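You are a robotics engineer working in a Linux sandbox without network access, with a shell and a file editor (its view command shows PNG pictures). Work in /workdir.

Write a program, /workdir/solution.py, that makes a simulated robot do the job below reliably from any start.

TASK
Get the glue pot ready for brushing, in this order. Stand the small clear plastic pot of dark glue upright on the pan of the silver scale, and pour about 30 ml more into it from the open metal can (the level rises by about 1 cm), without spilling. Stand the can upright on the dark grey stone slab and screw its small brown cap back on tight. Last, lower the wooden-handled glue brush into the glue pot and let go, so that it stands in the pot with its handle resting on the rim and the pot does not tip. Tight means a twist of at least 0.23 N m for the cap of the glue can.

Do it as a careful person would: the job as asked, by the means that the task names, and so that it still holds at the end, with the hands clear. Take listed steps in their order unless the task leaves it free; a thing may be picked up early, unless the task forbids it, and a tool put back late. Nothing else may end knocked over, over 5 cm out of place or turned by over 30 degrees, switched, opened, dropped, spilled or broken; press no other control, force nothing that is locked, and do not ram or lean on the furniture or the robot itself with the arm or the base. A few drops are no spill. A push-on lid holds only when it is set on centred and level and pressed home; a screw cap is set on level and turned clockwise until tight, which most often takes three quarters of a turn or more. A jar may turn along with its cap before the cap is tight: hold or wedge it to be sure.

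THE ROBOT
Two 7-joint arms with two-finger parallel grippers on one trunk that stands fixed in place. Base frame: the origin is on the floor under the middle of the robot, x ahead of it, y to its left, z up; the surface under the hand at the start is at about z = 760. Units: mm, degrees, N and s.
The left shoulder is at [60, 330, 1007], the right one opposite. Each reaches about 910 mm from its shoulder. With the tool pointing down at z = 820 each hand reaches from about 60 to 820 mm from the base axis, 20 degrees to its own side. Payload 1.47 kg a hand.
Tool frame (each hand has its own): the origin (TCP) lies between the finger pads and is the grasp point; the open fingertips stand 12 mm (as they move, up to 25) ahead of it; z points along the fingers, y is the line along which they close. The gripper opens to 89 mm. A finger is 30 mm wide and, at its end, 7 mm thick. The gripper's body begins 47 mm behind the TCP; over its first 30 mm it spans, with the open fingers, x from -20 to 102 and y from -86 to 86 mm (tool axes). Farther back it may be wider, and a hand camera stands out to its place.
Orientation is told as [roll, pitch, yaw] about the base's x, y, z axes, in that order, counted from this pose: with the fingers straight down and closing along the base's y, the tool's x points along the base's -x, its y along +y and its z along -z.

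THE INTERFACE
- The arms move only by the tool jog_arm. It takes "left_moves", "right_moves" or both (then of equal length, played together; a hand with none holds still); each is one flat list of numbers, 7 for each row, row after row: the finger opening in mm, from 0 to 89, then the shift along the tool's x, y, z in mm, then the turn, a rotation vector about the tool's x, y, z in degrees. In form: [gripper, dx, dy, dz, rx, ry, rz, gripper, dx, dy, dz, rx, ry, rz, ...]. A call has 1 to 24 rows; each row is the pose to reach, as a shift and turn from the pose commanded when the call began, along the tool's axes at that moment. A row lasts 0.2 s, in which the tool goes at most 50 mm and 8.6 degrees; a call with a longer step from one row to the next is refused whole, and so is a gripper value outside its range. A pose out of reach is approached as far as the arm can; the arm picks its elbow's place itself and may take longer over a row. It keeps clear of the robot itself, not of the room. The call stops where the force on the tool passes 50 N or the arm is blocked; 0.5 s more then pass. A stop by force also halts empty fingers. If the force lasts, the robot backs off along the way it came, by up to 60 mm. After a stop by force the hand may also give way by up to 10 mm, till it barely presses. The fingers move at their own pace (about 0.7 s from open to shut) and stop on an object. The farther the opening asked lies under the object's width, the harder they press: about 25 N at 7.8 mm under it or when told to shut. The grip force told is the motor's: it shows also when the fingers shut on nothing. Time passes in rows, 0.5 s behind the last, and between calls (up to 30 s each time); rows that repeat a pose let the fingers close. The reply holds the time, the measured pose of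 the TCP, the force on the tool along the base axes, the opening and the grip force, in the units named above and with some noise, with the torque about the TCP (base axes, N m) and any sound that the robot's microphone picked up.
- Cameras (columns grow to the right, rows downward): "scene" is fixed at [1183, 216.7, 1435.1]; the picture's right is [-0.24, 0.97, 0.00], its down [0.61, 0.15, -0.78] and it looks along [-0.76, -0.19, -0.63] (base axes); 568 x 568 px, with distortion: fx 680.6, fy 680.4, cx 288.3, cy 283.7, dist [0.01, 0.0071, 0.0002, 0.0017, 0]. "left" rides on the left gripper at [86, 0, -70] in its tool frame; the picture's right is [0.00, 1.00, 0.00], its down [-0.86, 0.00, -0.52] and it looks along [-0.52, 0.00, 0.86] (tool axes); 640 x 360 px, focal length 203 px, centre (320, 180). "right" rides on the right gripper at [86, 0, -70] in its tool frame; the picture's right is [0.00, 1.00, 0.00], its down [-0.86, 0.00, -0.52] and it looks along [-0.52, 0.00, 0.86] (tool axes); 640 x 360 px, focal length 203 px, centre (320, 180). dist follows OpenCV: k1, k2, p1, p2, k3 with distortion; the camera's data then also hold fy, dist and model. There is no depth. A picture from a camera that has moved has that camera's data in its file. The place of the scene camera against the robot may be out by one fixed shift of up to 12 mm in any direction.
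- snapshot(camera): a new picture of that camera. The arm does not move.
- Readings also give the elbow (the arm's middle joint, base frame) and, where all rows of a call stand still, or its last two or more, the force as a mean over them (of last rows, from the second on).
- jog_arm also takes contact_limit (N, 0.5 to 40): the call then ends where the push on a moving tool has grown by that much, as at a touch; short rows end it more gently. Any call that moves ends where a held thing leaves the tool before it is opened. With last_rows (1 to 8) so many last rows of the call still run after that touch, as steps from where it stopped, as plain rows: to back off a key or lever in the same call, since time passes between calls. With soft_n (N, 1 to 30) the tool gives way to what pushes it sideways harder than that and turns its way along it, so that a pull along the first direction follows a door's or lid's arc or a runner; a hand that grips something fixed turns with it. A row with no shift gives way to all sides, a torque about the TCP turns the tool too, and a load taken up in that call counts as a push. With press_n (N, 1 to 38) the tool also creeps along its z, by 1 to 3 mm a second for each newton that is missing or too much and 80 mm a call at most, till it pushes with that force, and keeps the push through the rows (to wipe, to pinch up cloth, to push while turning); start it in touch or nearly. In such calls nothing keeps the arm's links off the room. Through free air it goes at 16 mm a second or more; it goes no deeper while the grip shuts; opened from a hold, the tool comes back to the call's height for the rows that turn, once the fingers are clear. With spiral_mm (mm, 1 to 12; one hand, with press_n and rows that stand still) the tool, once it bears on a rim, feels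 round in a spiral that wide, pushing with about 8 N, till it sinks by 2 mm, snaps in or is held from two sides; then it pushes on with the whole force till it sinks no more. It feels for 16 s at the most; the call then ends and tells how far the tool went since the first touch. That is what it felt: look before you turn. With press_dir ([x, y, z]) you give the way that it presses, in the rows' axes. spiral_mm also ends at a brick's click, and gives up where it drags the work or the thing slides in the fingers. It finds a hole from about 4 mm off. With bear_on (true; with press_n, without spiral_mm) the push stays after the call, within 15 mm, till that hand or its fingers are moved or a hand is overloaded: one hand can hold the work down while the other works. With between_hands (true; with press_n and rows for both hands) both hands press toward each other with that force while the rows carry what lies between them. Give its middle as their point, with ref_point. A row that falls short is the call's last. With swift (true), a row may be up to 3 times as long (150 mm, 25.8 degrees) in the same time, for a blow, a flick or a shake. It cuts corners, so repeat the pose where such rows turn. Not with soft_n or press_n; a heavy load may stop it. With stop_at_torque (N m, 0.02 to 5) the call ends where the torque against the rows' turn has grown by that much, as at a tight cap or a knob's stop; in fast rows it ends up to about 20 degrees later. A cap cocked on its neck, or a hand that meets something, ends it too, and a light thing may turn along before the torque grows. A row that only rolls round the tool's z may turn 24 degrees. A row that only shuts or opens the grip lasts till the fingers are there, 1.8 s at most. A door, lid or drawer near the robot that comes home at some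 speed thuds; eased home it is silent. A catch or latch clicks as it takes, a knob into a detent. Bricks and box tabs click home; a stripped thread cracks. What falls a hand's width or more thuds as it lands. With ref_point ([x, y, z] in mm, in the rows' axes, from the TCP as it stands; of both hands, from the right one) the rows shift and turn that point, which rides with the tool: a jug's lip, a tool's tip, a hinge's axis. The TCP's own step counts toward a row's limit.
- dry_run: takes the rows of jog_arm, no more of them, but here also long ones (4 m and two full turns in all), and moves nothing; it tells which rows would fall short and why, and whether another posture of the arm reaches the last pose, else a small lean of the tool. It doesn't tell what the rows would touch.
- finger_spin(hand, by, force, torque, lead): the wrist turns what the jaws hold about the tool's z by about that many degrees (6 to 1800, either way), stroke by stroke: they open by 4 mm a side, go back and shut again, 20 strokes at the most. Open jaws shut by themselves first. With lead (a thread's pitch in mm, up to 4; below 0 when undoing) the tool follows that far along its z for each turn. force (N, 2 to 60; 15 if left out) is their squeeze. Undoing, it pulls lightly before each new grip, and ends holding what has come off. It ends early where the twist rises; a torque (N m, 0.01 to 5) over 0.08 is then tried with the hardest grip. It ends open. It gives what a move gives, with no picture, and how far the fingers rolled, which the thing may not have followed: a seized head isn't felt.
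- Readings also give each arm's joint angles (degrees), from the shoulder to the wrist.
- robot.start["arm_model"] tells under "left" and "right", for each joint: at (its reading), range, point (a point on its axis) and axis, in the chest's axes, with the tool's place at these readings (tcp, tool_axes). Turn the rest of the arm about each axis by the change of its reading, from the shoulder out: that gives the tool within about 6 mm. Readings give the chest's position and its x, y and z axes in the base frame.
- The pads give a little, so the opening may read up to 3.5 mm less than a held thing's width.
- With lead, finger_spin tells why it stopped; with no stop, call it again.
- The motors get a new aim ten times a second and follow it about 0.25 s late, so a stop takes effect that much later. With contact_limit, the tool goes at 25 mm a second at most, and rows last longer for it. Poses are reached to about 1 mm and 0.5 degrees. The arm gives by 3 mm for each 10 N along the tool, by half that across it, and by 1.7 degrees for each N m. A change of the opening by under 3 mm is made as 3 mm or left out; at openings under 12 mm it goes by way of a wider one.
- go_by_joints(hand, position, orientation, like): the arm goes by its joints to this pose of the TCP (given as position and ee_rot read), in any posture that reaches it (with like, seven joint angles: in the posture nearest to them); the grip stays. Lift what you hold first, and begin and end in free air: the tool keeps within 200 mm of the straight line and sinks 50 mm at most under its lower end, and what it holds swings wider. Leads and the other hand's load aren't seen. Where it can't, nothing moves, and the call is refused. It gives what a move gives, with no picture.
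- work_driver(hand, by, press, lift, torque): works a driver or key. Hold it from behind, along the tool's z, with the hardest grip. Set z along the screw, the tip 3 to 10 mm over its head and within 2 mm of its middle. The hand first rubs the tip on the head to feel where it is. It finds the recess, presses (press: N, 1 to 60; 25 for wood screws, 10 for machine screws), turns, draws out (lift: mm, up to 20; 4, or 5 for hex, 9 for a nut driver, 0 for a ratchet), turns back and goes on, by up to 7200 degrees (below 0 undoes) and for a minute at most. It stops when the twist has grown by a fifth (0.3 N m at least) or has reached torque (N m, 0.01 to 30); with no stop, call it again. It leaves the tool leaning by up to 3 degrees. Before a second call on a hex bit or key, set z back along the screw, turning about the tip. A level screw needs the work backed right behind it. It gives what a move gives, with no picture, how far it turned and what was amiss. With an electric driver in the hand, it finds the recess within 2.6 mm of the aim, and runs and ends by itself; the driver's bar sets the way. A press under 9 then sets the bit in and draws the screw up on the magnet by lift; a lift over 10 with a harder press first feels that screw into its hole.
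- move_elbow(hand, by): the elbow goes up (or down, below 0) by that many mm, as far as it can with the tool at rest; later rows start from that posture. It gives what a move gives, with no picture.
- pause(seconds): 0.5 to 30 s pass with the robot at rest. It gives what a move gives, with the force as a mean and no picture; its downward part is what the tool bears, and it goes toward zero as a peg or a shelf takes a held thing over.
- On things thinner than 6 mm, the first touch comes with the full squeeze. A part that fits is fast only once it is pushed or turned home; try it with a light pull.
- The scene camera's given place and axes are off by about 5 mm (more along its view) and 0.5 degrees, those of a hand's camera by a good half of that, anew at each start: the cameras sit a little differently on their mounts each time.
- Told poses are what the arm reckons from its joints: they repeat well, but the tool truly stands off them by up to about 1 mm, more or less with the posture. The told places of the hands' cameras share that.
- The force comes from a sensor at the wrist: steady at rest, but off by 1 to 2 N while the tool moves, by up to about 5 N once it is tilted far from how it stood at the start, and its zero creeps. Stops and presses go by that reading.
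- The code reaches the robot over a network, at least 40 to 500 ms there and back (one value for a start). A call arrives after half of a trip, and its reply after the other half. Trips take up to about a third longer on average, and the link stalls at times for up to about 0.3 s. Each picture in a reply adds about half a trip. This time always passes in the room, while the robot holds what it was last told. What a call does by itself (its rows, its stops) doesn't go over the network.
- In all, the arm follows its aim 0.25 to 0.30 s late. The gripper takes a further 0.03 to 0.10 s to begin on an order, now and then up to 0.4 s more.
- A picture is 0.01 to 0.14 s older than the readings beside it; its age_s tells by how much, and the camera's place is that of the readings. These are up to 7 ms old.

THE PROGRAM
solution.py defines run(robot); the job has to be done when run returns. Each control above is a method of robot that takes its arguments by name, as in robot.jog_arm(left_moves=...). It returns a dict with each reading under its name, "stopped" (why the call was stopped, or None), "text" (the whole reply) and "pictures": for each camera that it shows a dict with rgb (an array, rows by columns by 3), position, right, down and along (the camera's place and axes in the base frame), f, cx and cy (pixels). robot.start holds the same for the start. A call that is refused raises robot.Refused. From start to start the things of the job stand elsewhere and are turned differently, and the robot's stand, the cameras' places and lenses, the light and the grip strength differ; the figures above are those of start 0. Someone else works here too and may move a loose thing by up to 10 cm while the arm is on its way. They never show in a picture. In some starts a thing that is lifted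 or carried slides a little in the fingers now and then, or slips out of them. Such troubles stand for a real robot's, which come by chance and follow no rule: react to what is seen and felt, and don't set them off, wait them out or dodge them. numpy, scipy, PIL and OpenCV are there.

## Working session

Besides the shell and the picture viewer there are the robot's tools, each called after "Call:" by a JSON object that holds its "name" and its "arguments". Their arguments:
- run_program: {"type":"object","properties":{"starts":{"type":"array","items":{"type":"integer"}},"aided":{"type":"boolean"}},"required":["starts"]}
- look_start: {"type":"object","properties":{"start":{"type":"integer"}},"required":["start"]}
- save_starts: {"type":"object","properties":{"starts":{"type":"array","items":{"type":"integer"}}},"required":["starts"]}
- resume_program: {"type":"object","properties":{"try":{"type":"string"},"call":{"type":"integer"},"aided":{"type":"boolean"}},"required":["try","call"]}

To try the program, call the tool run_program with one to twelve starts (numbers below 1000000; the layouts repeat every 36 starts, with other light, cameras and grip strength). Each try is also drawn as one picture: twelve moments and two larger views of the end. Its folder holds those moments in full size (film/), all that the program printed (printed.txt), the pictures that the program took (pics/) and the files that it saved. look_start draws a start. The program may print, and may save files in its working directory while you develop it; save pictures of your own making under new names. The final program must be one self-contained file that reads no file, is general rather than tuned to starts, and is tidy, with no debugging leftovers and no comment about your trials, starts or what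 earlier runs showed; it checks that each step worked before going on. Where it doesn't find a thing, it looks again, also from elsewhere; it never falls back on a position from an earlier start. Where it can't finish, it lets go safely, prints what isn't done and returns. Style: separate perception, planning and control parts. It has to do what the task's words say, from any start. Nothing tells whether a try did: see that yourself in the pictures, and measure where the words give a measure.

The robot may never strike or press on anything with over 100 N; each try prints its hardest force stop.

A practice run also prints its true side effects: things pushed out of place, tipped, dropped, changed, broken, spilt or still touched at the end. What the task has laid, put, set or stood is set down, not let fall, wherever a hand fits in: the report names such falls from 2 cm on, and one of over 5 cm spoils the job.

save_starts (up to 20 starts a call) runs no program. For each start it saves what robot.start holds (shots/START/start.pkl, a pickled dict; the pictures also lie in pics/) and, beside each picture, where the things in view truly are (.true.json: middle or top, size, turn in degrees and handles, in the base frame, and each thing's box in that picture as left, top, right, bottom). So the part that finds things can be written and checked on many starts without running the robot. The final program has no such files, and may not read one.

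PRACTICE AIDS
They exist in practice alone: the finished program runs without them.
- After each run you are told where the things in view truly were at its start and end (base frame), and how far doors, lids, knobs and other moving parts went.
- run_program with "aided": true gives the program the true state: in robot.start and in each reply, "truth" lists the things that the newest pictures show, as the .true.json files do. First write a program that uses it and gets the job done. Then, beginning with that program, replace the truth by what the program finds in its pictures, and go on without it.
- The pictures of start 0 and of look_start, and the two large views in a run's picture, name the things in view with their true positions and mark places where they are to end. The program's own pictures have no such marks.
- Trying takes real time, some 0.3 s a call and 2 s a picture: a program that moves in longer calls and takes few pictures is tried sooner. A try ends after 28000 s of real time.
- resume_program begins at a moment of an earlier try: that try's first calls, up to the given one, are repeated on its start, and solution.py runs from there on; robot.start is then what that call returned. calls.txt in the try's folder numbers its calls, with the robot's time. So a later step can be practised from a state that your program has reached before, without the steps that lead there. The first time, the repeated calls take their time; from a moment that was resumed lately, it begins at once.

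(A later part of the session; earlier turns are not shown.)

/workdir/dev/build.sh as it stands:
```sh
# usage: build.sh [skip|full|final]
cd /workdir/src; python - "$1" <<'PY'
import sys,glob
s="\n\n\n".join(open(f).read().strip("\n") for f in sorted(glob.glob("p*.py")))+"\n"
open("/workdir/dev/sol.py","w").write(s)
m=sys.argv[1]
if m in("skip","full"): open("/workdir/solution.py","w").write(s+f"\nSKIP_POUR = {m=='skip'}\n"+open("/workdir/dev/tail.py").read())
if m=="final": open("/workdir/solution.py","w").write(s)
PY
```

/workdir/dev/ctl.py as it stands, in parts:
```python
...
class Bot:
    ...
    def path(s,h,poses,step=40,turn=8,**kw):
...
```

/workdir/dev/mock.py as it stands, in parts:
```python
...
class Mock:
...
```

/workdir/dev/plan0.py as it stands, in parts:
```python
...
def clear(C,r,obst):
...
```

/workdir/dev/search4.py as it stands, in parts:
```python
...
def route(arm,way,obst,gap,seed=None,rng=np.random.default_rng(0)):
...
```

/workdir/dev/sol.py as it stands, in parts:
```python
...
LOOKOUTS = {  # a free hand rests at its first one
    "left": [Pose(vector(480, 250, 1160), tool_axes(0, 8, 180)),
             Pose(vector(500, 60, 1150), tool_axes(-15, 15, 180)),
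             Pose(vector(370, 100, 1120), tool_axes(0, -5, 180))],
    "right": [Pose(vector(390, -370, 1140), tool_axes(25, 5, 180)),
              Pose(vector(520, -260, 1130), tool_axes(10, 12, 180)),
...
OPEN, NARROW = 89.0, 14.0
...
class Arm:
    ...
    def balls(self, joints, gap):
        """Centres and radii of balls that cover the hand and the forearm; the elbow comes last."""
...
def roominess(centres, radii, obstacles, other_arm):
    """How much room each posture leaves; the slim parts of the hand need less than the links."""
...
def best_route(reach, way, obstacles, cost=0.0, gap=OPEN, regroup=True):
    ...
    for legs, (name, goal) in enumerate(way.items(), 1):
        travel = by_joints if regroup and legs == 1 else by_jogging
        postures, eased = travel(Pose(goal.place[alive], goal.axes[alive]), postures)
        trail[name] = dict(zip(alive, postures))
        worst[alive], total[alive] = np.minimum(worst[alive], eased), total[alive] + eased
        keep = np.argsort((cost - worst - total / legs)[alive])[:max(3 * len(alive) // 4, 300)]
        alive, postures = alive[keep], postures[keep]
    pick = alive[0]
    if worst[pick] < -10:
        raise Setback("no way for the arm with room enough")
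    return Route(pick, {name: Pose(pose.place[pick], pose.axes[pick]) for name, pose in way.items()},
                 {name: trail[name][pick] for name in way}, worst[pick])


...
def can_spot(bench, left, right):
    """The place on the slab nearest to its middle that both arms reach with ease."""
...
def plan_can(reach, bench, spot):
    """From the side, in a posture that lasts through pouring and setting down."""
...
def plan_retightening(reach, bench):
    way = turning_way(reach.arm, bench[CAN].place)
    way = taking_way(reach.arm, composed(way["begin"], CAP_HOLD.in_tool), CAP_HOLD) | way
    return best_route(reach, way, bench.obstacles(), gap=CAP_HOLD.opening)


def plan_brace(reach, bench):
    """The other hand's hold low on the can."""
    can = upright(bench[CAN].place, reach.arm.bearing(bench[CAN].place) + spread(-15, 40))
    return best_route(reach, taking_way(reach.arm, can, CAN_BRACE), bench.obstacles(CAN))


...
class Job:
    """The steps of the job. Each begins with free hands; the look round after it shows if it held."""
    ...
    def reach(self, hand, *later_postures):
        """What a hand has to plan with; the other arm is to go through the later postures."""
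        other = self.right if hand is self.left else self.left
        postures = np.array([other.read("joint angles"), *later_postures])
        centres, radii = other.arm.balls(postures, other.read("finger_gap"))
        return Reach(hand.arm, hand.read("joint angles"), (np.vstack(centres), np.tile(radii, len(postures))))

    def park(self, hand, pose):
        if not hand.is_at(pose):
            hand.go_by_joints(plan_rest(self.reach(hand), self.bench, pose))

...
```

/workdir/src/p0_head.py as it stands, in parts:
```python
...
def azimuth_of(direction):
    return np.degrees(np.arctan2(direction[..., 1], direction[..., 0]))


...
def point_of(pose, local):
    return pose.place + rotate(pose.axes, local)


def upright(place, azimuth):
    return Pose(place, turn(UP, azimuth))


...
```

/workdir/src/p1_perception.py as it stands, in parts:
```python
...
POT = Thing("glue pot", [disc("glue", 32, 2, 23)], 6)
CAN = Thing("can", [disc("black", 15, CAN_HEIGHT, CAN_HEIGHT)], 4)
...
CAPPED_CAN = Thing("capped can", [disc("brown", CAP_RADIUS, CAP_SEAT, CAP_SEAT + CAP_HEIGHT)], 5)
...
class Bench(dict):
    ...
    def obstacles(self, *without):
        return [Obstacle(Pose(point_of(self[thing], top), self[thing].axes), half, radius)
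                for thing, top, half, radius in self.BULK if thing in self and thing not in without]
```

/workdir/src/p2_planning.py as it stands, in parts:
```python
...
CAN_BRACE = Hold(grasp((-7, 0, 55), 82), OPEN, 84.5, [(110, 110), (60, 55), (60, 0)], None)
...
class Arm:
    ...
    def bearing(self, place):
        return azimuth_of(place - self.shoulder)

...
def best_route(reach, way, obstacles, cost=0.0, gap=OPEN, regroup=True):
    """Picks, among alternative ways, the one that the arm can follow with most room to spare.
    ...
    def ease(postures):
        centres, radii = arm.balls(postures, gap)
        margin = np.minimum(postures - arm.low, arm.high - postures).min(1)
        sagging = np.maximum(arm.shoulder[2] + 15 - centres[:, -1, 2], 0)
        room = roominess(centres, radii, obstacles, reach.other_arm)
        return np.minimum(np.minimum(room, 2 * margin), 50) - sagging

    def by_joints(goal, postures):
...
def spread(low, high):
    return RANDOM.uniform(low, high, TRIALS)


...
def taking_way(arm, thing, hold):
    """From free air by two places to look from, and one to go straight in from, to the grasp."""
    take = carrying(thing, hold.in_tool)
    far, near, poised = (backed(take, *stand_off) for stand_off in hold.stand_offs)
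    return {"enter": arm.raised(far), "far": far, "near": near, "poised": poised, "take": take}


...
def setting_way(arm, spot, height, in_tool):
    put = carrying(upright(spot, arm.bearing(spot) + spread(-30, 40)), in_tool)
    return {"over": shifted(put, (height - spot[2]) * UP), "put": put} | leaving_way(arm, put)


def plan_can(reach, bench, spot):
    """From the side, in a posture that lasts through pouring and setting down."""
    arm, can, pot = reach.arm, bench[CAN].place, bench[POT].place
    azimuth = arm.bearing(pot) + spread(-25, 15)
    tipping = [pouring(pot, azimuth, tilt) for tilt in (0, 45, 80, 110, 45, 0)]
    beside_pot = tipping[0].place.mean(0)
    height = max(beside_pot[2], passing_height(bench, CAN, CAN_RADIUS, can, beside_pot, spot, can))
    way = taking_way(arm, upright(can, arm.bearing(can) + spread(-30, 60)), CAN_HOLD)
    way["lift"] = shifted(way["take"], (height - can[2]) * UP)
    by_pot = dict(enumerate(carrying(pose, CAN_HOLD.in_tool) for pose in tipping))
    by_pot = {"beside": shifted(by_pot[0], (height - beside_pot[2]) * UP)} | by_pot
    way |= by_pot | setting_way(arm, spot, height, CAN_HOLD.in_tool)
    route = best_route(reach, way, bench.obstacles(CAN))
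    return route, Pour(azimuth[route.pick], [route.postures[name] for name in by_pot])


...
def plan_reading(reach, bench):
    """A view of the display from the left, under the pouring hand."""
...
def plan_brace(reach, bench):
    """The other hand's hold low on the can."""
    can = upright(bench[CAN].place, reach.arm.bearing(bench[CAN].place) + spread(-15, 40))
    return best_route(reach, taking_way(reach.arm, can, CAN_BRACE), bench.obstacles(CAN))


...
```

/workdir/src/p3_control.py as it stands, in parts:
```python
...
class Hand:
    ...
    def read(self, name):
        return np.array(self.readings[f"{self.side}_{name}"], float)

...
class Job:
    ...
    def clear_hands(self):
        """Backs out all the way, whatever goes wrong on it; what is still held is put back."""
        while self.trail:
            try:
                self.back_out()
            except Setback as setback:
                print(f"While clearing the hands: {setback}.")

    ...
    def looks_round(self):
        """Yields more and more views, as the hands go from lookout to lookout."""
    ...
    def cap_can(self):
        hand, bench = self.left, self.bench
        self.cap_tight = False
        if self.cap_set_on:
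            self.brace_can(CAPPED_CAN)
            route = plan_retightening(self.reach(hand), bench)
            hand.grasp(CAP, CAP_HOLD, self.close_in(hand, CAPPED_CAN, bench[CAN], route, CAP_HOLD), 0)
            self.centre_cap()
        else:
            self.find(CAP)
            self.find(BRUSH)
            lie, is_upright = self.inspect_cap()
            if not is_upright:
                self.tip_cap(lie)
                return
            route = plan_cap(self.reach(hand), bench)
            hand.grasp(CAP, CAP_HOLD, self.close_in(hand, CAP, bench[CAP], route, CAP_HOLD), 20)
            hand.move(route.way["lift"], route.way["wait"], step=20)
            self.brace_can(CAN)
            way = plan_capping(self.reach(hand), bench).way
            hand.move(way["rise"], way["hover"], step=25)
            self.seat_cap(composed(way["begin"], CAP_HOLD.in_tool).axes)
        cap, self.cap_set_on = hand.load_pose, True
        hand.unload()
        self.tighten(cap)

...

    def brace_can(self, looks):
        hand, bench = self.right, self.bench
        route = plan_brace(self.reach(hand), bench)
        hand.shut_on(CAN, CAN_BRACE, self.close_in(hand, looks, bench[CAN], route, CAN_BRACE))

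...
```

```bash
cd /workdir && cat > /tmp/dc.py <<'E'
import sys; sys.path.insert(0,'/workdir/dev')
import mock; from mock import *
def show(route,reach,obst,gap=OPEN):
    arm=reach.arm
    for k,q in route.postures.items():
        c,r=arm.balls(q[None],gap); p=route.way[k]
        print(f'   {str(k):7}',p.place,f'az{azimuth_of(p.axes[:,2]):.0f}',q,'mg',np.minimum(q-arm.low,arm.high-q).min().round(),'room',roominess(c,r,obst,reach.other_arm).round(),'elbow',c[0,-1])
if __name__=='__main__':
  for n in eval(sys.argv[1]):
    M=mock.M=Mock(n); j=Job(M); j.bench.update(M.W); b=j.bench
    for h in j.hands: j.park(h,LOOKOUTS[h.side][0])
    b[POT]=upright(point_of(b.pan,[-10,-10,0]),0)
    re=j.reach(j.right); r,p=plan_can(re,b,can_spot(b,j.left.arm,j.right.arm)); print(n,r.room,j.right.arm.low,j.right.arm.high); show(r,re,b.obstacles(CAN))
E
python /tmp/dc.py "[7,17]"
```

```text
7 26.628952250700024 [-175. -116. -175.   -3. -175.  -95. -175.] [175. 118. 175. 181. 175. 178. 175.]
   enter   [ 403.  -66. 1050.] az9 [ -56.   69.  125.  162. -124.   97.  102.] mg 19.0 room [280.] elbow [ 244. -523. 1140.]
   far     [403. -66. 910.] az9 [ -47.   57.   97.  166. -143.   97.  124.] mg 15.0 room [140.] elbow [ 264. -470. 1173.]
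   near    [443. -59. 862.] az9 [ -38.   53.   80.  159. -152.   94.  130.] mg 22.0 room [92.] elbow [ 282. -436. 1174.]
   poised  [443. -59. 840.] az9 [ -33.   54.   74.  158. -155.   95.  133.] mg 20.0 room [70.] elbow [ 293. -422. 1168.]
   take    [492. -51. 840.] az9 [ -33.   54.   71.  150. -158.   88.  130.] mg 17.0 room [70.] elbow [ 295. -424. 1164.]
   lift    [492. -51. 914.] az9 [ -45.   50.   89.  152. -147.   82.  124.] mg 28.0 room [144.] elbow [ 256. -455. 1193.]
   beside  [688. 108. 914.] az19 [ -11.   67.   68.   96. -155.   54.  107.] mg 20.0 room [134.] elbow [ 342. -337. 1102.]
   0       [688. 108. 914.] az19 [ -11.   67.   68.   96. -155.   54.  107.] mg 20.0 room [134.] elbow [ 342. -337. 1102.]
   1       [684. 119. 903.] az8 [   3.   60.   55.   93. -148.   66.   74.] mg 27.0 room [55.] elbow [ 326. -271. 1127.]
   2       [685. 116. 891.] az4 [  13.   59.   44.   91. -149.   74.   50.] mg 26.0 room [71.] elbow [ 315. -234. 1127.]
   3       [681. 128. 914.] az5 [  20.   56.   36.   90. -150.   78.   26.] mg 25.0 room [67.] elbow [ 300. -209. 1135.]
   4       [684. 119. 903.] az8 [   4.   60.   54.   93. -148.   66.   74.] mg 27.0 room [55.] elbow [ 325. -269. 1129.]
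   5       [688. 108. 914.] az19 [ -11.   66.   67.   96. -154.   54.  108.] mg 21.0 room [134.] elbow [ 340. -334. 1108.]
   over    [731. -19. 914.] az12 [ -25.   62.   67.  103. -156.   51.  112.] mg 19.0 room [115.] elbow [ 323. -401. 1127.]
   put     [731. -19. 870.] az12 [ -23.   66.   64.  102. -162.   53.  115.] mg 13.0 room [71.] elbow [ 333. -397. 1104.]
   clear   [665. -33. 888.] az12 [ -31.   59.   68.  119. -160.   60.  118.] mg 15.0 room [108.] elbow [ 307. -424. 1144.]
   leave   [ 665.  -33. 1050.] az12 [ -42.   45.   85.  116. -137.   50.  105.] mg 38.0 room [200.] elbow [ 252. -431. 1211.]
17 23.846132140063673 [-175. -116. -175.   -3. -175.  -95. -175.] [175. 118. 175. 181. 175. 178. 175.]
   enter   [ 398.  -68. 1050.] az20 [ -77.   63.  131.  165. -124.   68.  102.] mg 16.0 room [280.] elbow [ 152. -562. 1170.]
   far     [398. -68. 910.] az20 [ -64.   45.  104.  169. -149.   74.  130.] mg 12.0 room [140.] elbow [ 192. -484. 1224.]
   near    [436. -54. 862.] az20 [ -43.   37.   81.  160. -157.   75.  140.] mg 18.0 room [92.] elbow [ 228. -416. 1237.]
   poised  [436. -54. 840.] az20 [ -36.   38.   73.  160. -160.   79.  142.] mg 15.0 room [70.] elbow [ 246. -402. 1228.]
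   take    [483. -38. 840.] az20 [ -32.   41.   68.  151. -162.   73.  140.] mg 13.0 room [70.] elbow [ 261. -398. 1216.]
   lift    [483. -38. 914.] az20 [ -51.   31.   90.  151. -152.   61.  138.] mg 23.0 room [144.] elbow [ 196. -413. 1258.]
   beside  [644. 110. 914.] az23 [  -9.   54.   60.  104. -153.   50.  120.] mg 22.0 room [131.] elbow [ 316. -325. 1160.]
   0       [644. 110. 914.] az23 [  -9.   54.   60.  104. -153.   50.  120.] mg 22.0 room [131.] elbow [ 316. -325. 1160.]
   1       [640. 121. 903.] az12 [   8.   49.   47.  102. -144.   63.   84.] mg 31.0 room [55.] elbow [ 297. -260. 1173.]
   2       [641. 118. 891.] az8 [  18.   49.   36.  101. -146.   73.   58.] mg 29.0 room [72.] elbow [ 288. -224. 1166.]
   3       [636. 129. 914.] az9 [  25.   48.   29.  101. -147.   77.   34.] mg 28.0 room [67.] elbow [ 273. -201. 1171.]
   4       [640. 121. 903.] az12 [   8.   48.   46.  102. -144.   63.   84.] mg 31.0 room [55.] elbow [ 295. -258. 1174.]
   5       [644. 110. 914.] az23 [  -8.   52.   59.  104. -152.   50.  121.] mg 23.0 room [131.] elbow [ 312. -320. 1165.]
   over    [681. -78. 914.] az10 [ -29.   41.   60.  118. -155.   50.  131.] mg 20.0 room [119.] elbow [ 268. -394. 1210.]
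   put     [681. -78. 870.] az10 [ -26.   47.   56.  118. -160.   54.  133.] mg 15.0 room [77.] elbow [ 289. -395. 1186.]
   clear   [614. -89. 888.] az10 [ -34.   36.   63.  133. -156.   58.  138.] mg 19.0 room [118.] elbow [ 245. -397. 1230.]
   leave   [ 614.  -89. 1050.] az10 [ -70.    5.   97.  125. -138.   26.  140.] mg 35.0 room [241.] elbow [ 115. -330. 1299.]
```

```bash
cd /workdir && sed -i 's/azimuth = arm.bearing(pot) + spread(-25, 15)/azimuth = arm.bearing(pot) + spread(-32, -12)/; s/upright(can, arm.bearing(can) + spread(-30, 60))/upright(can, arm.bearing(can) + spread(-42, -10))/; s/upright(spot, arm.bearing(spot) + spread(-30, 40))/upright(spot, arm.bearing(spot) + spread(-35, -5))/' src/p2_planning.py && sh dev/build.sh full && cat > /tmp/dc2.py <<'E'
import sys; sys.path.insert(0,'/workdir/dev')
import mock; from mock import *
for n in eval(sys.argv[1]):
    M=mock.M=Mock(n); j=Job(M); j.bench.update(M.W); b=j.bench
    for h in j.hands: j.park(h,LOOKOUTS[h.side][0])
    b[POT]=upright(point_of(b.pan,[-10,-10,0]),0); sp=can_spot(b,j.left.arm,j.right.arm); a=j.right.arm
    re=j.reach(j.right); r,p=plan_can(re,b,sp); rd=plan_reading(j.reach(j.left,*p.postures),b)
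    print(n,f"room {r.room:.0f} take {azimuth_of(r.way['take'].axes[:,2])-a.bearing(b[CAN].place):.0f} pour {p.azimuth:.0f} ({p.azimuth-a.bearing(b[POT].place):.0f}) put {azimuth_of(r.way['put'].axes[:,2])-a.bearing(sp):.0f} lift {r.way['lift'].place[2]-840:.0f}",r.postures['take'],f'read {rd.room:.0f}',rd.way['look'].place-b[POT].place)
E
export OMP_NUM_THREADS=1; python /tmp/dc2.py "range(0,36,2)" > /tmp/a.txt & python /tmp/dc2.py "range(1,36,2)" > /tmp/b.txt; wait; cat /tmp/a.txt /tmp/b.txt
```

```text
0 room 42 take -40 pour 16 (-31) put -28 lift 74 [ -13.   41.   67.  147. -127.   97.  147.] read 49 [-101.  170.  100.]
2 room 35 take -39 pour 19 (-26) put -22 lift 74 [  16.   24.   34.  140. -119.   76.  155.] read 49 [-105.  160.  106.]
4 room 42 take -36 pour 15 (-29) put -24 lift 74 [ -22.   46.   69.  147. -135.   97.  142.] read 50 [-128.  160.  101.]
6 room 42 take -35 pour 14 (-31) put -27 lift 74 [ -17.   34.   60.  145. -131.   87.  149.] read 49 [-138.  171.   94.]
8 room 42 take -40 pour 12 (-30) put -18 lift 74 [   3.   38.   49.  130. -126.   84.  145.] read 49 [-117.  161.  105.]
10 room 42 take -35 pour 14 (-29) put -26 lift 74 [ -18.   45.   57.  131. -136.   85.  140.] read 49 [-111.  174.  100.]
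12 room 30 take -41 pour 17 (-30) put -17 lift 74 [   6.   22.   46.  147. -114.   82.  158.] read 49 [-119.  168.   97.]
14 room 42 take -41 pour 12 (-30) put -32 lift 74 [-71. -80. 103. 116. -47.   1. 134.] read 49 [-130.  192.   80.]
16 room 41 take -33 pour 8 (-31) put -22 lift 74 [ -30.   41.   68.  149. -136.   92.  145.] read 49 [-87. 144. 116.]
18 room 42 take -38 pour 23 (-24) put -32 lift 74 [  11.   31.   48.  138. -124.   82.  151.] read 49 [-118.  166.  108.]
20 room 39 take -41 pour 17 (-23) put -34 lift 74 [  -8.   29.   53.  143. -119.   86.  153.] read 49 [-85. 168. 101.]
22 room 41 take -40 pour 14 (-31) put -16 lift 74 [   0.   30.   52.  142. -121.   85.  152.] read 49 [-131.  167.   97.]
24 room 42 take -30 pour 21 (-26) put -24 lift 74 [ -21.   49.   68.  145. -146.   91.  137.] read 50 [-138.  170.   96.]
26 room 42 take -35 pour 12 (-28) put -16 lift 74 [  -7.   34.   49.  135. -130.   81.  147.] read 49 [-119.  156.  108.]
28 room 42 take -32 pour 20 (-22) put -19 lift 74 [ -18.   37.   60.  143. -136.   84.  146.] read 49 [-97. 179.  88.]
30 room 42 take -31 pour 20 (-25) put -32 lift 74 [ -12.   35.   62.  146. -136.   85.  147.] read 49 [-108.  150.  109.]
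32 room 42 take -28 pour 15 (-25) put -22 lift 74 [ -17.   46.   58.  132. -146.   79.  137.] read 49 [-118.  171.   99.]
34 room 42 take -37 pour 13 (-27) put -34 lift 74 [  -3.   33.   48.  135. -127.   81.  148.] read 49 [-105.  152.  110.]
1 room 42 take -40 pour 11 (-31) put -28 lift 74 [ -13.   47.   61.  133. -132.   93.  140.] read 49 [-101.  170.  100.]
3 room 42 take -39 pour 16 (-26) put -22 lift 74 [  13.   29.   41.  136. -122.   79.  151.] read 49 [-114.  179.   92.]
5 room 42 take -32 pour 12 (-30) put -31 lift 74 [ -23.   53.   69.  143. -146.   94.  134.] read 49 [-128.  160.  101.]
7 room 42 take -31 pour 17 (-25) put -22 lift 74 [ -16.   40.   64.  146. -138.   87.  144.] read 49 [-138.  171.   94.]
9 room 33 take -40 pour 10 (-30) put -18 lift 74 [ -11.   25.   51.  147. -118.   83.  156.] read 49 [-123.  171.  101.]
11 room 42 take -35 pour 14 (-29) put -26 lift 74 [ -12.   44.   55.  129. -135.   84.  140.] read 49 [-111.  174.  100.]
13 room 42 take -37 pour 12 (-30) put -26 lift 74 [   2.   29.   48.  140. -125.   81.  151.] read 49 [-94. 162. 106.]
15 room 42 take -39 pour 15 (-27) put -28 lift 74 [  12.   32.   44.  134. -123.   81.  149.] read 49 [-95. 150. 118.]
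17 room 42 take -33 pour 13 (-31) put -22 lift 74 [ -13.   41.   64.  145. -137.   89.  144.] read 49 [-128.  161.  102.]
19 room 41 take -40 pour 19 (-23) put -22 lift 74 [   0.   32.   43.  133. -122.   81.  149.] read 50 [-118.  166.  108.]
21 room 42 take -41 pour 15 (-27) put -24 lift 74 [  19.   28.   26.  130. -117.   73.  152.] read 49 [-80. 164. 100.]
23 room 41 take -40 pour 9 (-31) put -16 lift 74 [   6.   29.   47.  139. -121.   82.  152.] read 49 [-105.  153.  108.]
25 room 42 take -27 pour 12 (-30) put -29 lift 74 [ -32.   49.   67.  143. -150.   86.  135.] read 49 [-121.  147.  116.]
27 room 42 take -41 pour 15 (-23) put -27 lift 74 [  -9.   40.   54.  132. -125.   89.  145.] read 49 [-105.  136.  124.]
29 room 42 take -41 pour 21 (-21) put -25 lift 74 [   3.   32.   41.  131. -120.   81.  149.] read 49 [-97. 179.  88.]
31 room 42 take -31 pour 20 (-25) put -32 lift 74 [  -9.   35.   61.  145. -136.   84.  147.] read 49 [-108.  150.  109.]
33 room 37 take -39 pour 12 (-27) put -27 lift 74 [   4.   26.   47.  143. -120.   81.  154.] read 49 [-105.  178.   91.]
35 room 37 take -37 pour 16 (-31) put -21 lift 74 [  12.   26.   45.  143. -123.   79.  154.] read 49 [-118.  165.  106.]
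```

```bash
cd /workdir && cat > dev/ed.py <<'E'
def sub(path, pairs):
    path='/workdir/'+path
    s=open(path).read()
    for a,b in pairs:
        assert s.count(a)==1,(path,a,s.count(a))
        s=s.replace(a,b)
    open(path,'w').write(s)
E
python - <<'E'
import sys; sys.path.insert(0,'/workdir/dev')
from ed import sub
sub('src/p3_control.py',[
('''            self.brace_can(CAPPED_CAN)
''','''            self.brace_can(CAPPED_CAN, plan_retightening(self.reach(hand), bench))
'''),
('''            self.brace_can(CAN)
''','''            self.brace_can(CAN, route)
'''),
('''    def brace_can(self, looks):
        hand, bench = self.right, self.bench
        route = plan_brace(self.reach(hand), bench)
''','''    def brace_can(self, looks, capping):
        """The right hand takes hold of the can, and leaves room for the left one's route."""
        hand, bench = self.right, self.bench
        route = plan_brace(self.reach(hand, capping.postures["begin"], capping.postures["end"]), bench)
'''),
])
E
sh dev/build.sh full; cat > /tmp/dc3.py <<'E'
import sys; sys.path.insert(0,'/workdir/dev')
import mock; from mock import *
from dc import show
for n in eval(sys.argv[1]):
    M=mock.M=Mock(n); j=Job(M); j.bench.update(M.W); b=j.bench; rooms.clear()
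    for h in j.hands: j.park(h,LOOKOUTS[h.side][0])
    b[POT]=upright(point_of(b.pan,[-10,-10,0]),0); b[CAN]=upright(can_spot(b,j.left.arm,j.right.arm),0)
    j.vantages=j.looks_round(); M.tag='cap'; R={}
    _b=sol.plan_brace
    def pb(*a): R['b']=_b(*a); return R['b']
    sol.plan_brace=pb
    try: j.cap_can(); j.clear_hands()
    except Setback as e: print(e)
    sol.plan_brace=_b
    print(n,np.array(M.log['cap']),' '.join(f'{k} {r:.0f}' for k,r in rooms if k!='rest'),f"brace az {azimuth_of(R['b'].way['take'].axes[:,2])-j.right.arm.bearing(b[CAN].place):.0f}",R['b'].postures['take'],flush=True)
E
cp /tmp/dc.py dev/dc.py; export OMP_NUM_THREADS=1; python /tmp/dc3.py "range(0,36,2)" > /tmp/a.txt & python /tmp/dc3.py "range(1,36,2)" > /tmp/b.txt; wait; cat /tmp/a.txt /tmp/b.txt
```

```text
no way for the arm with room enough
1 [22. 35.  0.] inspection 48 cap 19 brace -10 capping 8 brace az 29 [ 146.  -86. -102.   87.  101.    4.  174.]
no way for the arm with room enoughTraceback (most recent call last):
  File "/tmp/dc3.py", line 15, in <module>
    print(n,np.array(M.log['cap']),' '.join(f'{k} {r:.0f}' for k,r in rooms if k!='rest'),f"brace az {azimuth_of(R['b'].way['take'].axes[:,2])-j.right.arm.bearing(b[CAN].place):.0f}",R['b'].postures['take'],flush=True)
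                                                                                                                 ~^^^^^
KeyError: 'b'
Traceback (most recent call last):
  File "/tmp/dc3.py", line 15, in <module>
    print(n,np.array(M.log['cap']),' '.join(f'{k} {r:.0f}' for k,r in rooms if k!='rest'),f"brace az {azimuth_of(R['b'].way['take'].axes[:,2])-j.right.arm.bearing(b[CAN].place):.0f}",R['b'].postures['take'],flush=True)
                                                                                                                 ~^^^^^
KeyError: 'b'
```

```bash
cd /workdir && python - <<'E'
import sys; sys.path.insert(0,'/workdir/dev')
from ed import sub
sub('src/p3_control.py',[
('''            self.brace_can(CAPPED_CAN, plan_retightening(self.reach(hand), bench))
''','''            self.brace_can(CAPPED_CAN)
'''),
('''            self.brace_can(CAN, route)
''','''            self.brace_can(CAN)
'''),
('''    def brace_can(self, looks, capping):
        """The right hand takes hold of the can, and leaves room for the left one's route."""
        hand, bench = self.right, self.bench
        route = plan_brace(self.reach(hand, capping.postures["begin"], capping.postures["end"]), bench)
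''','''    def brace_can(self, looks):
        hand, bench = self.right, self.bench
        route = plan_brace(self.reach(hand), bench)
'''),
])
E
sh dev/build.sh full; python - <<'E'
s=open('/tmp/dc3.py').read()
s=s.replace("    try: j.cap_can()","""    _c=sol.plan_capping
    def pcap(*a):
        R['c']=_c(*a); R['re']=a[0]; return R['c']
    sol.plan_capping=pcap
    try: j.cap_can()""").replace("    sol.plan_brace=_b\n","    sol.plan_brace=_b; sol.plan_capping=_c\n    if R['c'].room<2 or len(sys.argv)>2: show(R['c'],R['re'],b.obstacles(),55)\n")
s=s.replace("R['b'].postures['take'],","R['b'].postures['take'],f\"begin {azimuth_of(R['c'].way['begin'].axes[:,2])-j.left.arm.bearing(b[CAN].place):.0f}\",b[CAN].place,")
open('/tmp/dc3.py','w').write(s)
E
export OMP_NUM_THREADS=1; python /tmp/dc3.py "range(0,36,2)" > /tmp/a.txt & python /tmp/dc3.py "range(1,36,2)" > /tmp/b.txt; wait; cat /tmp/a.txt /tmp/b.txt
```

```text
0 [22. 35. 25.] inspection 48 cap 22 brace 25 capping 9 brace az 22 [  45.   49.  -29.  101.  150.   61. -145.] begin 10 [711.  21. 790.]
2 [22. 35. 24.] inspection 48 cap 18 brace 19 capping 6 brace az 25 [  50.   51.  -42.  109.  151.   71. -139.] begin 12 [714. -55. 790.]
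4 [21. 35. 20.] inspection 48 cap 22 brace 23 capping 8 brace az 17 [  40.   48.  -24.   99.  155.   55. -149.] begin 10 [740. -13. 790.]
6 [21. 35. 20.] inspection 48 cap 18 brace 21 capping 4 brace az 18 [  45.   45.  -29.  107.  155.   60. -148.] begin 11 [711. -23. 790.]
8 [21. 35. 14.] inspection 48 cap 19 brace 28 capping 13 brace az -14 [   3.   50.   31.   99. -161.   55.  147.] begin 12 [741. -12. 790.]
10 [21. 35. 20.] inspection 48 cap 19 brace 41 capping 5 brace az 15 [  31.   57.  -14.   79.  154.   43. -150.] begin 16 [798.  13. 790.]
12 [21. 35. 25.] inspection 48 cap 21 brace 45 capping 7 brace az 21 [  36.   64.  -21.   68.  146.   46. -137.] begin 10 [803.  61. 790.]
14 [21. 35. 22.] inspection 48 cap 20 brace 43 capping 7 brace az 17 [  32.   55.  -14.   82.  151.   46. -149.] begin 10 [780.  24. 790.]
16 [24. 35. 25.] inspection 48 cap 20 brace 19 capping 8 brace az 34 [  36.   43.  -31.  113.  135.   76. -145.] begin 10 [682. -77. 790.]
18 [22. 35. 25.] inspection 48 cap 21 brace 25 capping 8 brace az 40 [ 147.  -80. -107.  101.   64.   12. -149.] begin 30 [651.  39. 790.]
20 [24. 35. 25.] inspection 48 cap 20 brace 19 capping 7 brace az 38 [  32.   48.  -28.  104.  130.   76. -142.] begin 10 [707. -68. 790.]
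22 [22. 35. 19.] inspection 48 cap 20 brace 21 capping 8 brace az 19 [  49.   46.  -32.  109.  156.   62. -147.] begin 10 [699. -14. 790.]
24 [21. 35. 18.] inspection 48 cap 16 brace 46 capping 3 brace az 37 [  -2.   72.   42.   64.   82.   31. -137.] begin 25 [777.  72. 790.]
26 [24. 35. 25.] inspection 48 cap 19 brace 19 capping 6 brace az 40 [  24.   57.  -13.   79.  121.   64. -136.] begin 10 [754.  19. 790.]
28 [22. 35. 24.] inspection 48 cap 21 brace 43 capping 5 brace az 21 [  39.   48.  -25.  101.  151.   59. -147.] begin 10 [737. -31. 790.]
no way for the arm with room enough
1 [23. 35. 25.] inspection 48 cap 19 brace 19 capping 8 brace az 32 [  35.   51.  -28.   96.  137.   68. -140.] begin 10 [739. -34. 790.]
3 [22. 35. 23.] inspection 48 cap 19 brace 45 capping 4 brace az 25 [  51.   55.  -43.  102.  152.   69. -135.] begin 11 [733. -29. 790.]
5 [22. 35. 25.] inspection 48 cap 19 brace 26 capping 8 brace az 39 [  34.   51.  -29.   97.  129.   76. -139.] begin 27 [710. -22. 790.]
7 [22. 35. 25.] inspection 48 cap 20 brace 26 capping 9 brace az 24 [  36.   48.  -23.   99.  145.   60. -146.] begin 10 [736. -18. 790.]
9 [21. 35. 15.] inspection 48 cap 17 brace 30 capping 8 brace az -14 [   1.   40.   27.  115. -160.   60.  154.] begin 14 [702. -82. 790.]
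11 [23. 35. 25.] inspection 48 cap 19 brace 45 capping 8 brace az 34 [  15.   56.    4.   79.  119.   51. -143.] begin 10 [761.  30. 790.]
13 [21. 35. 24.] inspection 47 cap 19 brace 44 capping 5 brace az 19 [  29.   61.  -12.   71.  146.   42. -145.] begin 12 [811.  29. 790.]
15 [24. 35. 25.] inspection 48 cap 19 brace 19 capping 6 brace az 39 [  26.   43.  -23.  109.  126.   76. -146.] begin 10 [689. -95. 790.]
17 [24. 35. 25.] inspection 48 cap 21 brace 19 capping 7 brace az 34 [  42.   46.  -37.  112.  138.   79. -142.] begin 10 [686. -77. 790.]
19 [21. 35. 25.] inspection 48 cap 21 brace 44 capping 6 brace az 23 [  35.   77.  -34.   50.  147.   44. -123.] begin 26 [854.  38. 790.]
21 [21. 35. 21.] inspection 48 cap 21 brace 40 capping 7 brace az 20 [  33.   49.  -16.   93.  149.   53. -150.] begin 10 [749.   5. 790.]
23 [22. 35. 24.] inspection 48 cap 20 brace 45 capping 8 brace az 23 [  37.   44.  -29.  110.  149.   65. -148.] begin 10 [720. -91. 790.]
25 [24. 35. 20.] inspection 48 cap 21 brace 19 capping 8 brace az 40 [ 155.  -73. -119.   86.   72.   23. -145.] begin 10 [740. -10. 790.]
27 [22. 35. 25.] inspection 48 cap 19 brace 45 capping 6 brace az 32 [  37.   48.  -33.  107.  139.   74. -142.] begin 16 [718. -91. 790.]
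29 [22. 35. 25.] inspection 48 cap 21 brace 45 capping 5 brace az 25 [  34.   47.  -22.  101.  143.   61. -147.] begin 12 [731. -30. 790.]
no way for the arm with room enoughTraceback (most recent call last):
  File "/tmp/dc3.py", line 19, in <module>
    if R['c'].room<2 or len(sys.argv)>2: show(R['c'],R['re'],b.obstacles(),55)
       ~^^^^^
KeyError: 'c'
Traceback (most recent call last):
  File "/tmp/dc3.py", line 19, in <module>
    if R['c'].room<2 or len(sys.argv)>2: show(R['c'],R['re'],b.obstacles(),55)
       ~^^^^^
KeyError: 'c'
```

```bash
cd /workdir && sed -i 's/    except Setback as e: print(e)/    except Setback as e:\n        import traceback; print(n,e,[f.name for f in traceback.extract_tb(e.__traceback__)][-2],rooms[2:]); continue/' /tmp/dc3.py && cp /tmp/dc3.py dev/dc3.py && export OMP_NUM_THREADS=1; python /tmp/dc3.py "[30,30,30,30]" > /tmp/a.txt & python /tmp/dc3.py "[31,31,31,31]" > /tmp/b.txt; wait; cat /tmp/a.txt /tmp/b.txt; python /tmp/dc3.py "[30]" x
```

```text
30 [22. 35. 23.] inspection 48 cap 18 brace 26 capping 7 brace az 22 [  47.   48.  -34.  106.  152.   65. -143.] begin 10 [712. -19. 790.]
30 [22. 35. 24.] inspection 48 cap 18 brace 25 capping 5 brace az 25 [  52.   52.  -41.  105.  151.   70. -138.] begin 12 [712. -19. 790.]
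30 [22. 35. 23.] inspection 48 cap 19 brace 26 capping 6 brace az 20 [  43.   46.  -28.  106.  152.   61. -148.] begin 10 [712. -19. 790.]
30 [22. 35. 25.] inspection 48 cap 18 brace 25 capping 5 brace az 27 [  52.   54.  -43.  105.  150.   72. -136.] begin 13 [712. -19. 790.]
31 no way for the arm with room enough br [('inspection', np.float64(47.99672781017171)), ('cap', np.float64(18.335700837974663)), ('brace', np.float64(19.208783409289936))]
   rise    [ 607.  119. 1016.] az-18 [ 105.   57. -101.  122.   87.   49.  -49.] mg 59.0 room [84.] elbow [  49.   86. 1177.]
   hover   [ 660.   -2. 1016.] az-18 [ 93.  63. -91.  99.  84.  49. -31.] mg 55.0 room [25.] elbow [  96.   66. 1140.]
   begin   [708. -18. 974.] az-18 [ 83.  68. -84.  88.  87.  47. -30.] mg 50.0 room [13.] elbow [ 145.   65. 1113.]
   end     [710. -15. 974.] az-68 [ 61.  56. -71.  77.  95.  74. -85.] mg 62.0 room [16.] elbow [ 226.  133. 1155.]
   again   [708. -18. 974.] az-18 [ 83.  67. -83.  88.  86.  46. -30.] mg 51.0 room [13.] elbow [ 145.   67. 1117.]
   last    [710. -15. 974.] az-68 [ 61.  55. -69.  77.  94.  73. -85.] mg 63.0 room [16.] elbow [ 226.  135. 1158.]
   clear   [ 693.   29. 1027.] az-68 [ 63.  49. -74.  82.  89.  78. -86.] mg 69.0 room [126.] elbow [ 209.  149. 1190.]
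   leave   [ 693.   29. 1050.] az-68 [ 62.  48. -75.  80.  87.  79. -84.] mg 70.0 room [135.] elbow [ 209.  154. 1195.]
30 [22. 35. 23.] inspection 48 cap 18 brace 26 capping 7 brace az 22 [  47.   48.  -34.  106.  152.   65. -143.] begin 10 [712. -19. 790.]Traceback (most recent call last):
  File "/tmp/dc3.py", line 16, in <module>
    try: j.cap_can(); j.clear_hands()
         ~~~~~~~~~^^
  File "/workdir/dev/sol.py", line 1386, in cap_can
    self.brace_can(CAN)
    ~~~~~~~~~~~~~~^^^^^
  File "/workdir/dev/sol.py", line 1427, in brace_can
    route = plan_brace(self.reach(hand), bench)
  File "/tmp/dc3.py", line 10, in pb
    def pb(*a): R['b']=_b(*a); return R['b']
                       ~~^^^^
  File "/tmp/dc3.py", line 10, in pb
    def pb(*a): R['b']=_b(*a); return R['b']
                       ~~^^^^
  File "/tmp/dc3.py", line 10, in pb
    def pb(*a): R['b']=_b(*a); return R['b']
                       ~~^^^^
  [Previous line repeated 994 more times]
RecursionError: maximum recursion depth exceeded
```

```bash
cd /workdir && cat > dev/dc3.py <<'E'
import sys; sys.path.insert(0,'/workdir/dev')
import importlib.util,re
src=open('/workdir/dev/sol.py').read().replace("if worst[pick] < -10:","if worst[pick] < -1000:")
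import types; m=types.ModuleType('sol'); sys.modules['sol']=m; exec(compile(src,'sol','exec'),m.__dict__)
import mock; from mock import *
from dc import show
R={}
def spy(name):
    f=getattr(sol,name)
    def g(*a): R[name]=f(*a); R[name+'re']=a[0]; return R[name]
    setattr(sol,name,g)
for k in('plan_brace','plan_capping','plan_cap'): spy(k)
for n in eval(sys.argv[1]):
    M=mock.M=Mock(n); j=Job(M); j.bench.update(M.W); b=j.bench; rooms.clear()
    for h in j.hands: j.park(h,LOOKOUTS[h.side][0])
    b[POT]=upright(point_of(b.pan,[-10,-10,0]),0); b[CAN]=upright(can_spot(b,j.left.arm,j.right.arm),0)
    j.vantages=j.looks_round(); M.tag='cap'
    try: j.cap_can(); j.clear_hands()
    except Setback as e: print(n,e)
    B,C=R['plan_brace'],R['plan_capping']
    print(n,np.array(M.log['cap']),' '.join(f'{k} {r:.0f}' for k,r in rooms if k not in('rest','inspection')),f"brace az {azimuth_of(B.way['take'].axes[:,2])-j.right.arm.bearing(b[CAN].place):.0f}",B.postures['take'],f"begin {azimuth_of(C.way['begin'].axes[:,2])-j.left.arm.bearing(b[CAN].place):.0f}",C.postures['begin'],flush=True)
    if C.room<0: show(C,R['plan_cappingre'],b.obstacles(),55); print('   wait',R['plan_cap'].way['wait'].place)
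E
export OMP_NUM_THREADS=1; python dev/dc3.py "[31,31,31,31,31,6,6,6,26,26]" > /tmp/a.txt & python dev/dc3.py "[5,5,5,0,0,0,18,18,30,30]" > /tmp/b.txt; wait; cat /tmp/a.txt /tmp/b.txt
```

```text
31 [13. 35. 23.] cap 18 brace 19 capping -12 brace az 25 [  52.   52.  -43.  109.  152.   72. -138.] begin 10 [ 81.  67. -81.  82.  83.  46. -27.]
   rise    [ 554.   69. 1016.] az-20 [ 118.   57. -104.  127.   84.   46.  -43.] mg 54.0 room [72.] elbow [  -8.   95. 1176.]
   hover   [ 665.  -36. 1016.] az-20 [ 91.  62. -87.  94.  81.  47. -29.] mg 56.0 room [2.] elbow [ 106.   70. 1144.]
   begin   [712. -54. 974.] az-20 [ 81.  67. -81.  82.  83.  46. -27.] mg 51.0 room [-6.] elbow [ 156.   69. 1113.]
   end     [714. -51. 974.] az-70 [ 58.  57. -66.  70.  92.  72. -82.] mg 61.0 room [16.] elbow [ 238.  137. 1148.]
   again   [712. -54. 974.] az-20 [ 81.  66. -80.  82.  82.  45. -27.] mg 52.0 room [-5.] elbow [ 156.   71. 1117.]
   last    [714. -51. 974.] az-70 [ 57.  56. -64.  70.  91.  71. -82.] mg 62.0 room [16.] elbow [ 238.  139. 1150.]
   clear   [ 698.   -7. 1027.] az-70 [ 60.  49. -68.  76.  87.  76. -83.] mg 69.0 room [118.] elbow [ 220.  153. 1185.]
   leave   [ 698.   -7. 1050.] az-70 [ 59.  48. -69.  73.  86.  78. -81.] mg 70.0 room [124.] elbow [ 221.  158. 1189.]
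   wait [535.  74. 837.]
31 [22. 35. 24.] cap 18 brace 19 capping 6 brace az 25 [  50.   51.  -42.  108.  151.   71. -138.] begin 12 [-15.  66.  82.  82. -99.  59.  57.]
31 [22. 35. 21.] cap 19 brace 20 capping 6 brace az 20 [  46.   46.  -34.  109.  154.   64. -145.] begin 10 [ 81.  69. -83.  82.  86.  47. -27.]
31 [22. 35. 20.] cap 18 brace 20 capping 4 brace az 19 [  44.   45.  -32.  109.  155.   62. -148.] begin 10 [-13.  56.  70.  82. -87.  48.  55.]
31 [22. 35. 25.] cap 22 brace 19 capping 6 brace az 24 [  42.   46.  -32.  108.  148.   67. -145.] begin 10 [ -16.   70.   87.   82. -103.   62.   54.]
6 [22. 35. 25.] cap 21 brace 20 capping 6 brace az 23 [  45.   48.  -33.  106.  150.   65. -144.] begin 10 [ -22.   71.   90.   88. -105.   64.   56.]
6 [22. 35. 22.] cap 18 brace 20 capping 3 brace az 21 [  49.   48.  -35.  107.  153.   64. -143.] begin 10 [-17.  50.  66.  88. -83.  44.  58.]
6 [22. 35. 22.] cap 19 brace 20 capping 6 brace az 22 [  49.   49.  -36.  107.  153.   65. -143.] begin 10 [ -22.   67.   86.   88. -101.   60.   57.]
26 [23. 35. 19.] cap 20 brace 19 capping 7 brace az 39 [ 156.  -83. -110.   81.   51.   16. -133.] begin 19 [ -18.   66.   83.   80. -103.   65.   64.]
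26 [22. 35. 17.] cap 21 brace 19 capping 7 brace az 40 [ 158.  -79. -115.   79.   58.   20. -136.] begin 20 [-17.  60.  75.  80. -96.  61.  66.]
5 [24. 35. 25.] cap 18 brace 26 capping 7 brace az 38 [ 143.  -84. -105.   97.   60.    9. -146.] begin 10 [ 83.  70. -86.  88.  89.  49. -30.]
5 [22. 35. 25.] cap 18 brace 26 capping 5 brace az 40 [   4.   48.   10.   95.  111.   57. -148.] begin 24 [-10.  48.  62.  85. -85.  53.  72.]
5 [22. 35. 25.] cap 19 brace 26 capping 8 brace az 39 [  34.   51.  -29.   97.  129.   76. -139.] begin 27 [ -14.   63.   82.   84. -103.   71.   74.]
0 [18. 35. 19.] cap 20 brace 26 capping -6 brace az 19 [  52.   50.  -34.  102.  156.   60. -143.] begin 10 [-96. -70.  92.  93.  91.  49. -32.]
   rise    [ 524.  102. 1016.] az-15 [-58. -68.  70. 135.  86.  54. -40.] mg 46.0 room [75.] elbow [ -39.   79. 1133.]
   hover   [ 658.   35. 1016.] az-15 [-86. -66.  85. 103.  87.  52. -33.] mg 50.0 room [7.] elbow [  93.   61. 1129.]
   begin   [707.  22. 974.] az-15 [-96. -70.  92.  93.  91.  49. -32.] mg 46.0 room [-2.] elbow [ 140.   61. 1106.]
   end     [709.  25. 974.] az-65 [-117.  -57.  103.   83.   98.   77.  -87.] mg 58.0 room [15.] elbow [ 219.  127. 1155.]
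   again   [707.  22. 974.] az-15 [-96. -69.  93.  93.  90.  49. -32.] mg 47.0 room [-1.] elbow [ 140.   62. 1110.]
   last    [709.  25. 974.] az-65 [-117.  -56.  104.   83.   97.   76.  -87.] mg 58.0 room [15.] elbow [ 219.  129. 1158.]
   clear   [ 689.   68. 1027.] az-65 [-115.  -50.   99.   88.   92.   81.  -88.] mg 60.0 room [107.] elbow [ 203.  143. 1189.]
   leave   [ 689.   68. 1050.] az-65 [-115.  -49.   98.   85.   90.   82.  -86.] mg 60.0 room [112.] elbow [ 203.  148. 1194.]
   wait [495. 133. 836.]
0 [22. 35. 23.] cap 19 brace 25 capping 5 brace az 21 [  48.   50.  -31.  101.  152.   61. -144.] begin 10 [-98. -58. 103.  94.  79.  38. -31.]
0 [22. 35. 23.] cap 21 brace 25 capping 6 brace az 23 [  44.   49.  -28.  101.  148.   61. -145.] begin 10 [ -29.   69.   90.   94. -104.   63.   59.]
18 [24. 35. 25.] cap 20 brace 25 capping 7 brace az 40 [ 146.  -83. -105.  102.   59.    9. -147.] begin 14 [-83. -71.  87. 108.  91.  50. -32.]
18 [24. 35. 19.] cap 21 brace 25 capping 9 brace az 40 [ 146.  -84. -104.  102.   57.    9. -145.] begin 10 [-84. -79.  81. 109. 100.  59. -37.]
30 [22. 35. 24.] cap 21 brace 26 capping 7 brace az 22 [  47.   48.  -33.  106.  151.   64. -144.] begin 10 [ 83.  70. -87.  88.  90.  49. -30.]
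30 [22. 35. 24.] cap 20 brace 26 capping 4 brace az 22 [  46.   47.  -32.  106.  151.   64. -145.] begin 10 [-21.  58.  76.  88. -92.  51.  58.]
```

```bash
cd /workdir && python - <<'E'
import sys; sys.path.insert(0,'/workdir/dev')
from ed import sub
sub('src/p2_planning.py',[
('''        room = roominess(centres, radii, obstacles, reach.other_arm)
        return np.minimum(np.minimum(room, 2 * margin), 50) - sagging
''','''        outward = centres[:, -1, 1] * np.sign(arm.shoulder[1])  # an elbow on its own side is out of the way
        room = roominess(centres, radii, obstacles, reach.other_arm)
        return np.min([room, 2 * margin, 10 + 0.2 * outward], 0).clip(None, 50) - sagging
'''),
('''bench[CAN].place) + spread(-15, 40))
    return best_route(reach, taking_way(reach.arm, can, CAN_BRACE)''','''bench[CAN].place) + spread(-30, 40))
    return best_route(reach, taking_way(reach.arm, can, CAN_BRACE)'''),
])
E
sh dev/build.sh full; export OMP_NUM_THREADS=1; python dev/dc3.py "range(0,36,2)" > /tmp/a.txt & python dev/dc3.py "range(1,36,2)" > /tmp/b.txt; wait; cat /tmp/a.txt /tmp/b.txt
```

```text
0 [22. 35. 24.] cap 17 brace 25 capping 4 brace az 21 [  45.   48.  -28.  101.  151.   60. -146.] begin 11 [-27.  57.  79.  93. -94.  53.  61.]
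2 [23. 35. 25.] cap 20 brace 24 capping 16 brace az -25 [   6.   45.   29.  108. -146.   66.  146.] begin 40 [  -1.   68.   83.   71. -108.   83.   80.]
4 [21. 35. 19.] cap 20 brace 27 capping 11 brace az -16 [  10.   48.   24.   99. -156.   55.  150.] begin 40 [  -4.   69.   85.   70. -110.   84.   80.]
6 [22. 35. 25.] cap 17 brace 19 capping 6 brace az 38 [ 143.  -84. -105.   96.   61.    9. -147.] begin 21 [-14.  54.  72.  86. -92.  57.  70.]
8 [25. 35. 25.] cap 20 brace 42 capping 20 brace az -29 [   7.   54.   34.   96. -144.   68.  137.] begin 40 [  -4.   68.   83.   69. -108.   83.   80.]
10 [21. 35. 24.] cap 19 brace 39 capping 5 brace az 18 [  31.   57.  -16.   78.  149.   46. -146.] begin 15 [  6.  47.  30.  68. -55.  36.  47.]
12 [22. 35. 25.] cap 18 brace 45 capping 8 brace az 23 [  28.   63.   -9.   66.  138.   43. -141.] begin 40 [ -0.  62.  63.  57. -93.  72.  76.]
14 [23. 35. 25.] cap 20 brace 42 capping 15 brace az -21 [  15.   57.   23.   82. -149.   51.  142.] begin 40 [  -3.   72.   85.   61. -112.   84.   76.]
16 [19. 35. 19.] cap 20 brace 26 capping 11 brace az -22 [ -13.   48.   47.  119. -156.   73.  140.] begin 40 [  -1.   62.   79.   76. -102.   79.   83.]
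18 [22. 35. 25.] cap 21 brace 25 capping 8 brace az 40 [ 147.  -80. -107.  101.   64.   12. -149.] begin 30 [ -30.   61.   92.  105. -104.   77.   84.]
20 [19. 35. 25.] cap 20 brace 32 capping 17 brace az -28 [   6.   45.   30.  110. -143.   69.  145.] begin 40 [   0.   69.   85.   71. -110.   84.   80.]
22 [21. 35. 20.] cap 21 brace 21 capping 13 brace az -21 [   0.   48.   37.  109. -155.   65.  143.] begin 40 [ -10.   72.   92.   82. -114.   90.   83.]
24 [23. 35. 25.] cap 17 brace 46 capping 3 brace az 36 [  -2.   72.   42.   64.   84.   31. -139.] begin 11 [ 48.  39. -34.  87.  25.  19.  -1.]
26 [25. 35. 25.] cap 19 brace 39 capping 18 brace az -28 [  11.   57.   32.   89. -145.   63.  136.] begin 40 [  -5.   62.   74.   70. -100.   77.   81.]
28 [25. 35. 25.] cap 21 brace 42 capping 19 brace az -29 [  15.   49.   23.   98. -138.   64.  143.] begin 40 [  0.  62.  72.  67. -99.  76.  80.]
30 [22. 35. 23.] cap 16 brace 26 capping 3 brace az 22 [  39.   45.  -24.  105.  148.   61. -149.] begin 13 [  3.  34.  32.  90. -57.  28.  54.]
32 [21. 35. 20.] cap 18 brace 40 capping 10 brace az -16 [  15.   54.   19.   85. -155.   47.  148.] begin 40 [  4.  58.  58.  60. -88.  69.  77.]
34 [23. 35. 22.] cap 22 brace 42 capping 15 brace az -24 [  -0.   55.   40.   99. -153.   65.  136.] begin 40 [  -3.   63.   76.   70. -101.   78.   81.]
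1 [23. 35. 22.] cap 17 brace 41 capping 12 brace az -22 [  -1.   53.   38.  101. -153.   64.  139.] begin 40 [  4.  57.  61.  65. -89.  70.  80.]
3 [22. 35. 25.] cap 19 brace 45 capping 4 brace az 23 [  38.   47.  -25.  101.  147.   61. -146.] begin 10 [-12.  52.  63.  82. -81.  44.  54.]
5 [22. 35. 25.] cap 19 brace 26 capping 8 brace az 39 [  34.   51.  -28.   98.  129.   75. -139.] begin 27 [ -14.   63.   83.   84. -103.   71.   74.]
7 [22. 35. 25.] cap 18 brace 26 capping 5 brace az 27 [  39.   51.  -28.   98.  143.   64. -142.] begin 13 [-15.  57.  71.  82. -89.  51.  58.]
9 [20. 35. 25.] cap 18 brace 19 capping 4 brace az 32 [  30.   43.  -24.  109.  135.   70. -147.] begin 18 [ -0.  46.  52.  80. -76.  44.  62.]
11 [22. 35. 25.] cap 18 brace 45 capping 6 brace az 32 [  15.   55.    4.   80.  122.   50. -145.] begin 14 [-21.  63.  79.  81. -97.  58.  59.]
13 [21. 35. 25.] cap 19 brace 44 capping 5 brace az 18 [  33.   61.  -18.   72.  149.   43. -143.] begin 10 [ 25.  44.  -3.  70. -15.  25.  23.]
15 [23. 35. 21.] cap 19 brace 34 capping 14 brace az -25 [ -15.   51.   49.  118. -154.   77.  138.] begin 40 [   3.   65.   79.   70. -104.   80.   81.]
17 [22. 35. 19.] cap 20 brace 24 capping 11 brace az -22 [ -13.   48.   46.  118. -156.   73.  140.] begin 40 [  -0.   62.   77.   75. -101.   78.   83.]
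19 [21. 35. 25.] cap 20 brace 44 capping 6 brace az 24 [  17.   75.    8.   45.  118.   32. -135.] begin 23 [ 36.  64. -34.  40.  12.  43.  27.]
21 [23. 35. 21.] cap 21 brace 41 capping 16 brace az -23 [  25.   49.   10.   92. -142.   53.  150.] begin 40 [  -6.   72.   89.   70. -114.   87.   79.]
23 [22. 35. 25.] cap 18 brace 43 capping 5 brace az 27 [  48.   51.  -44.  110.  150.   74. -138.] begin 13 [ -4.  56.  64.  74. -84.  49.  55.]
25 [24. 35. 23.] cap 21 brace 29 capping 16 brace az -26 [  -2.   59.   44.   98. -152.   69.  133.] begin 40 [  -3.   62.   74.   70. -100.   77.   81.]
27 [22. 35. 25.] cap 19 brace 45 capping 5 brace az 36 [  28.   46.  -26.  104.  131.   73. -143.] begin 19 [  2.  52.  55.  73. -79.  48.  61.]
29 [22. 35. 25.] cap 21 brace 45 capping 5 brace az 23 [  42.   48.  -29.  102.  150.   62. -144.] begin 10 [-17.  63.  78.  82. -95.  55.  55.]
31 [22. 35. 21.] cap 17 brace 22 capping 8 brace az -21 [  -1.   47.   35.  109. -154.   65.  145.] begin 40 [ 16.  44.  34.  70. -68.  57.  79.]
33 [22. 35. 24.] cap 17 brace 43 capping 4 brace az 23 [  47.   44.  -39.  118.  151.   71. -145.] begin 11 [ -6.  51.  62.  82. -81.  44.  56.]
35 [23. 35. 21.] cap 20 brace 26 capping 12 brace az -26 [  -2.   56.   48.  107. -154.   74.  134.] begin 40 [-18.  48.  73.  93. -91.  71.  91.]
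```

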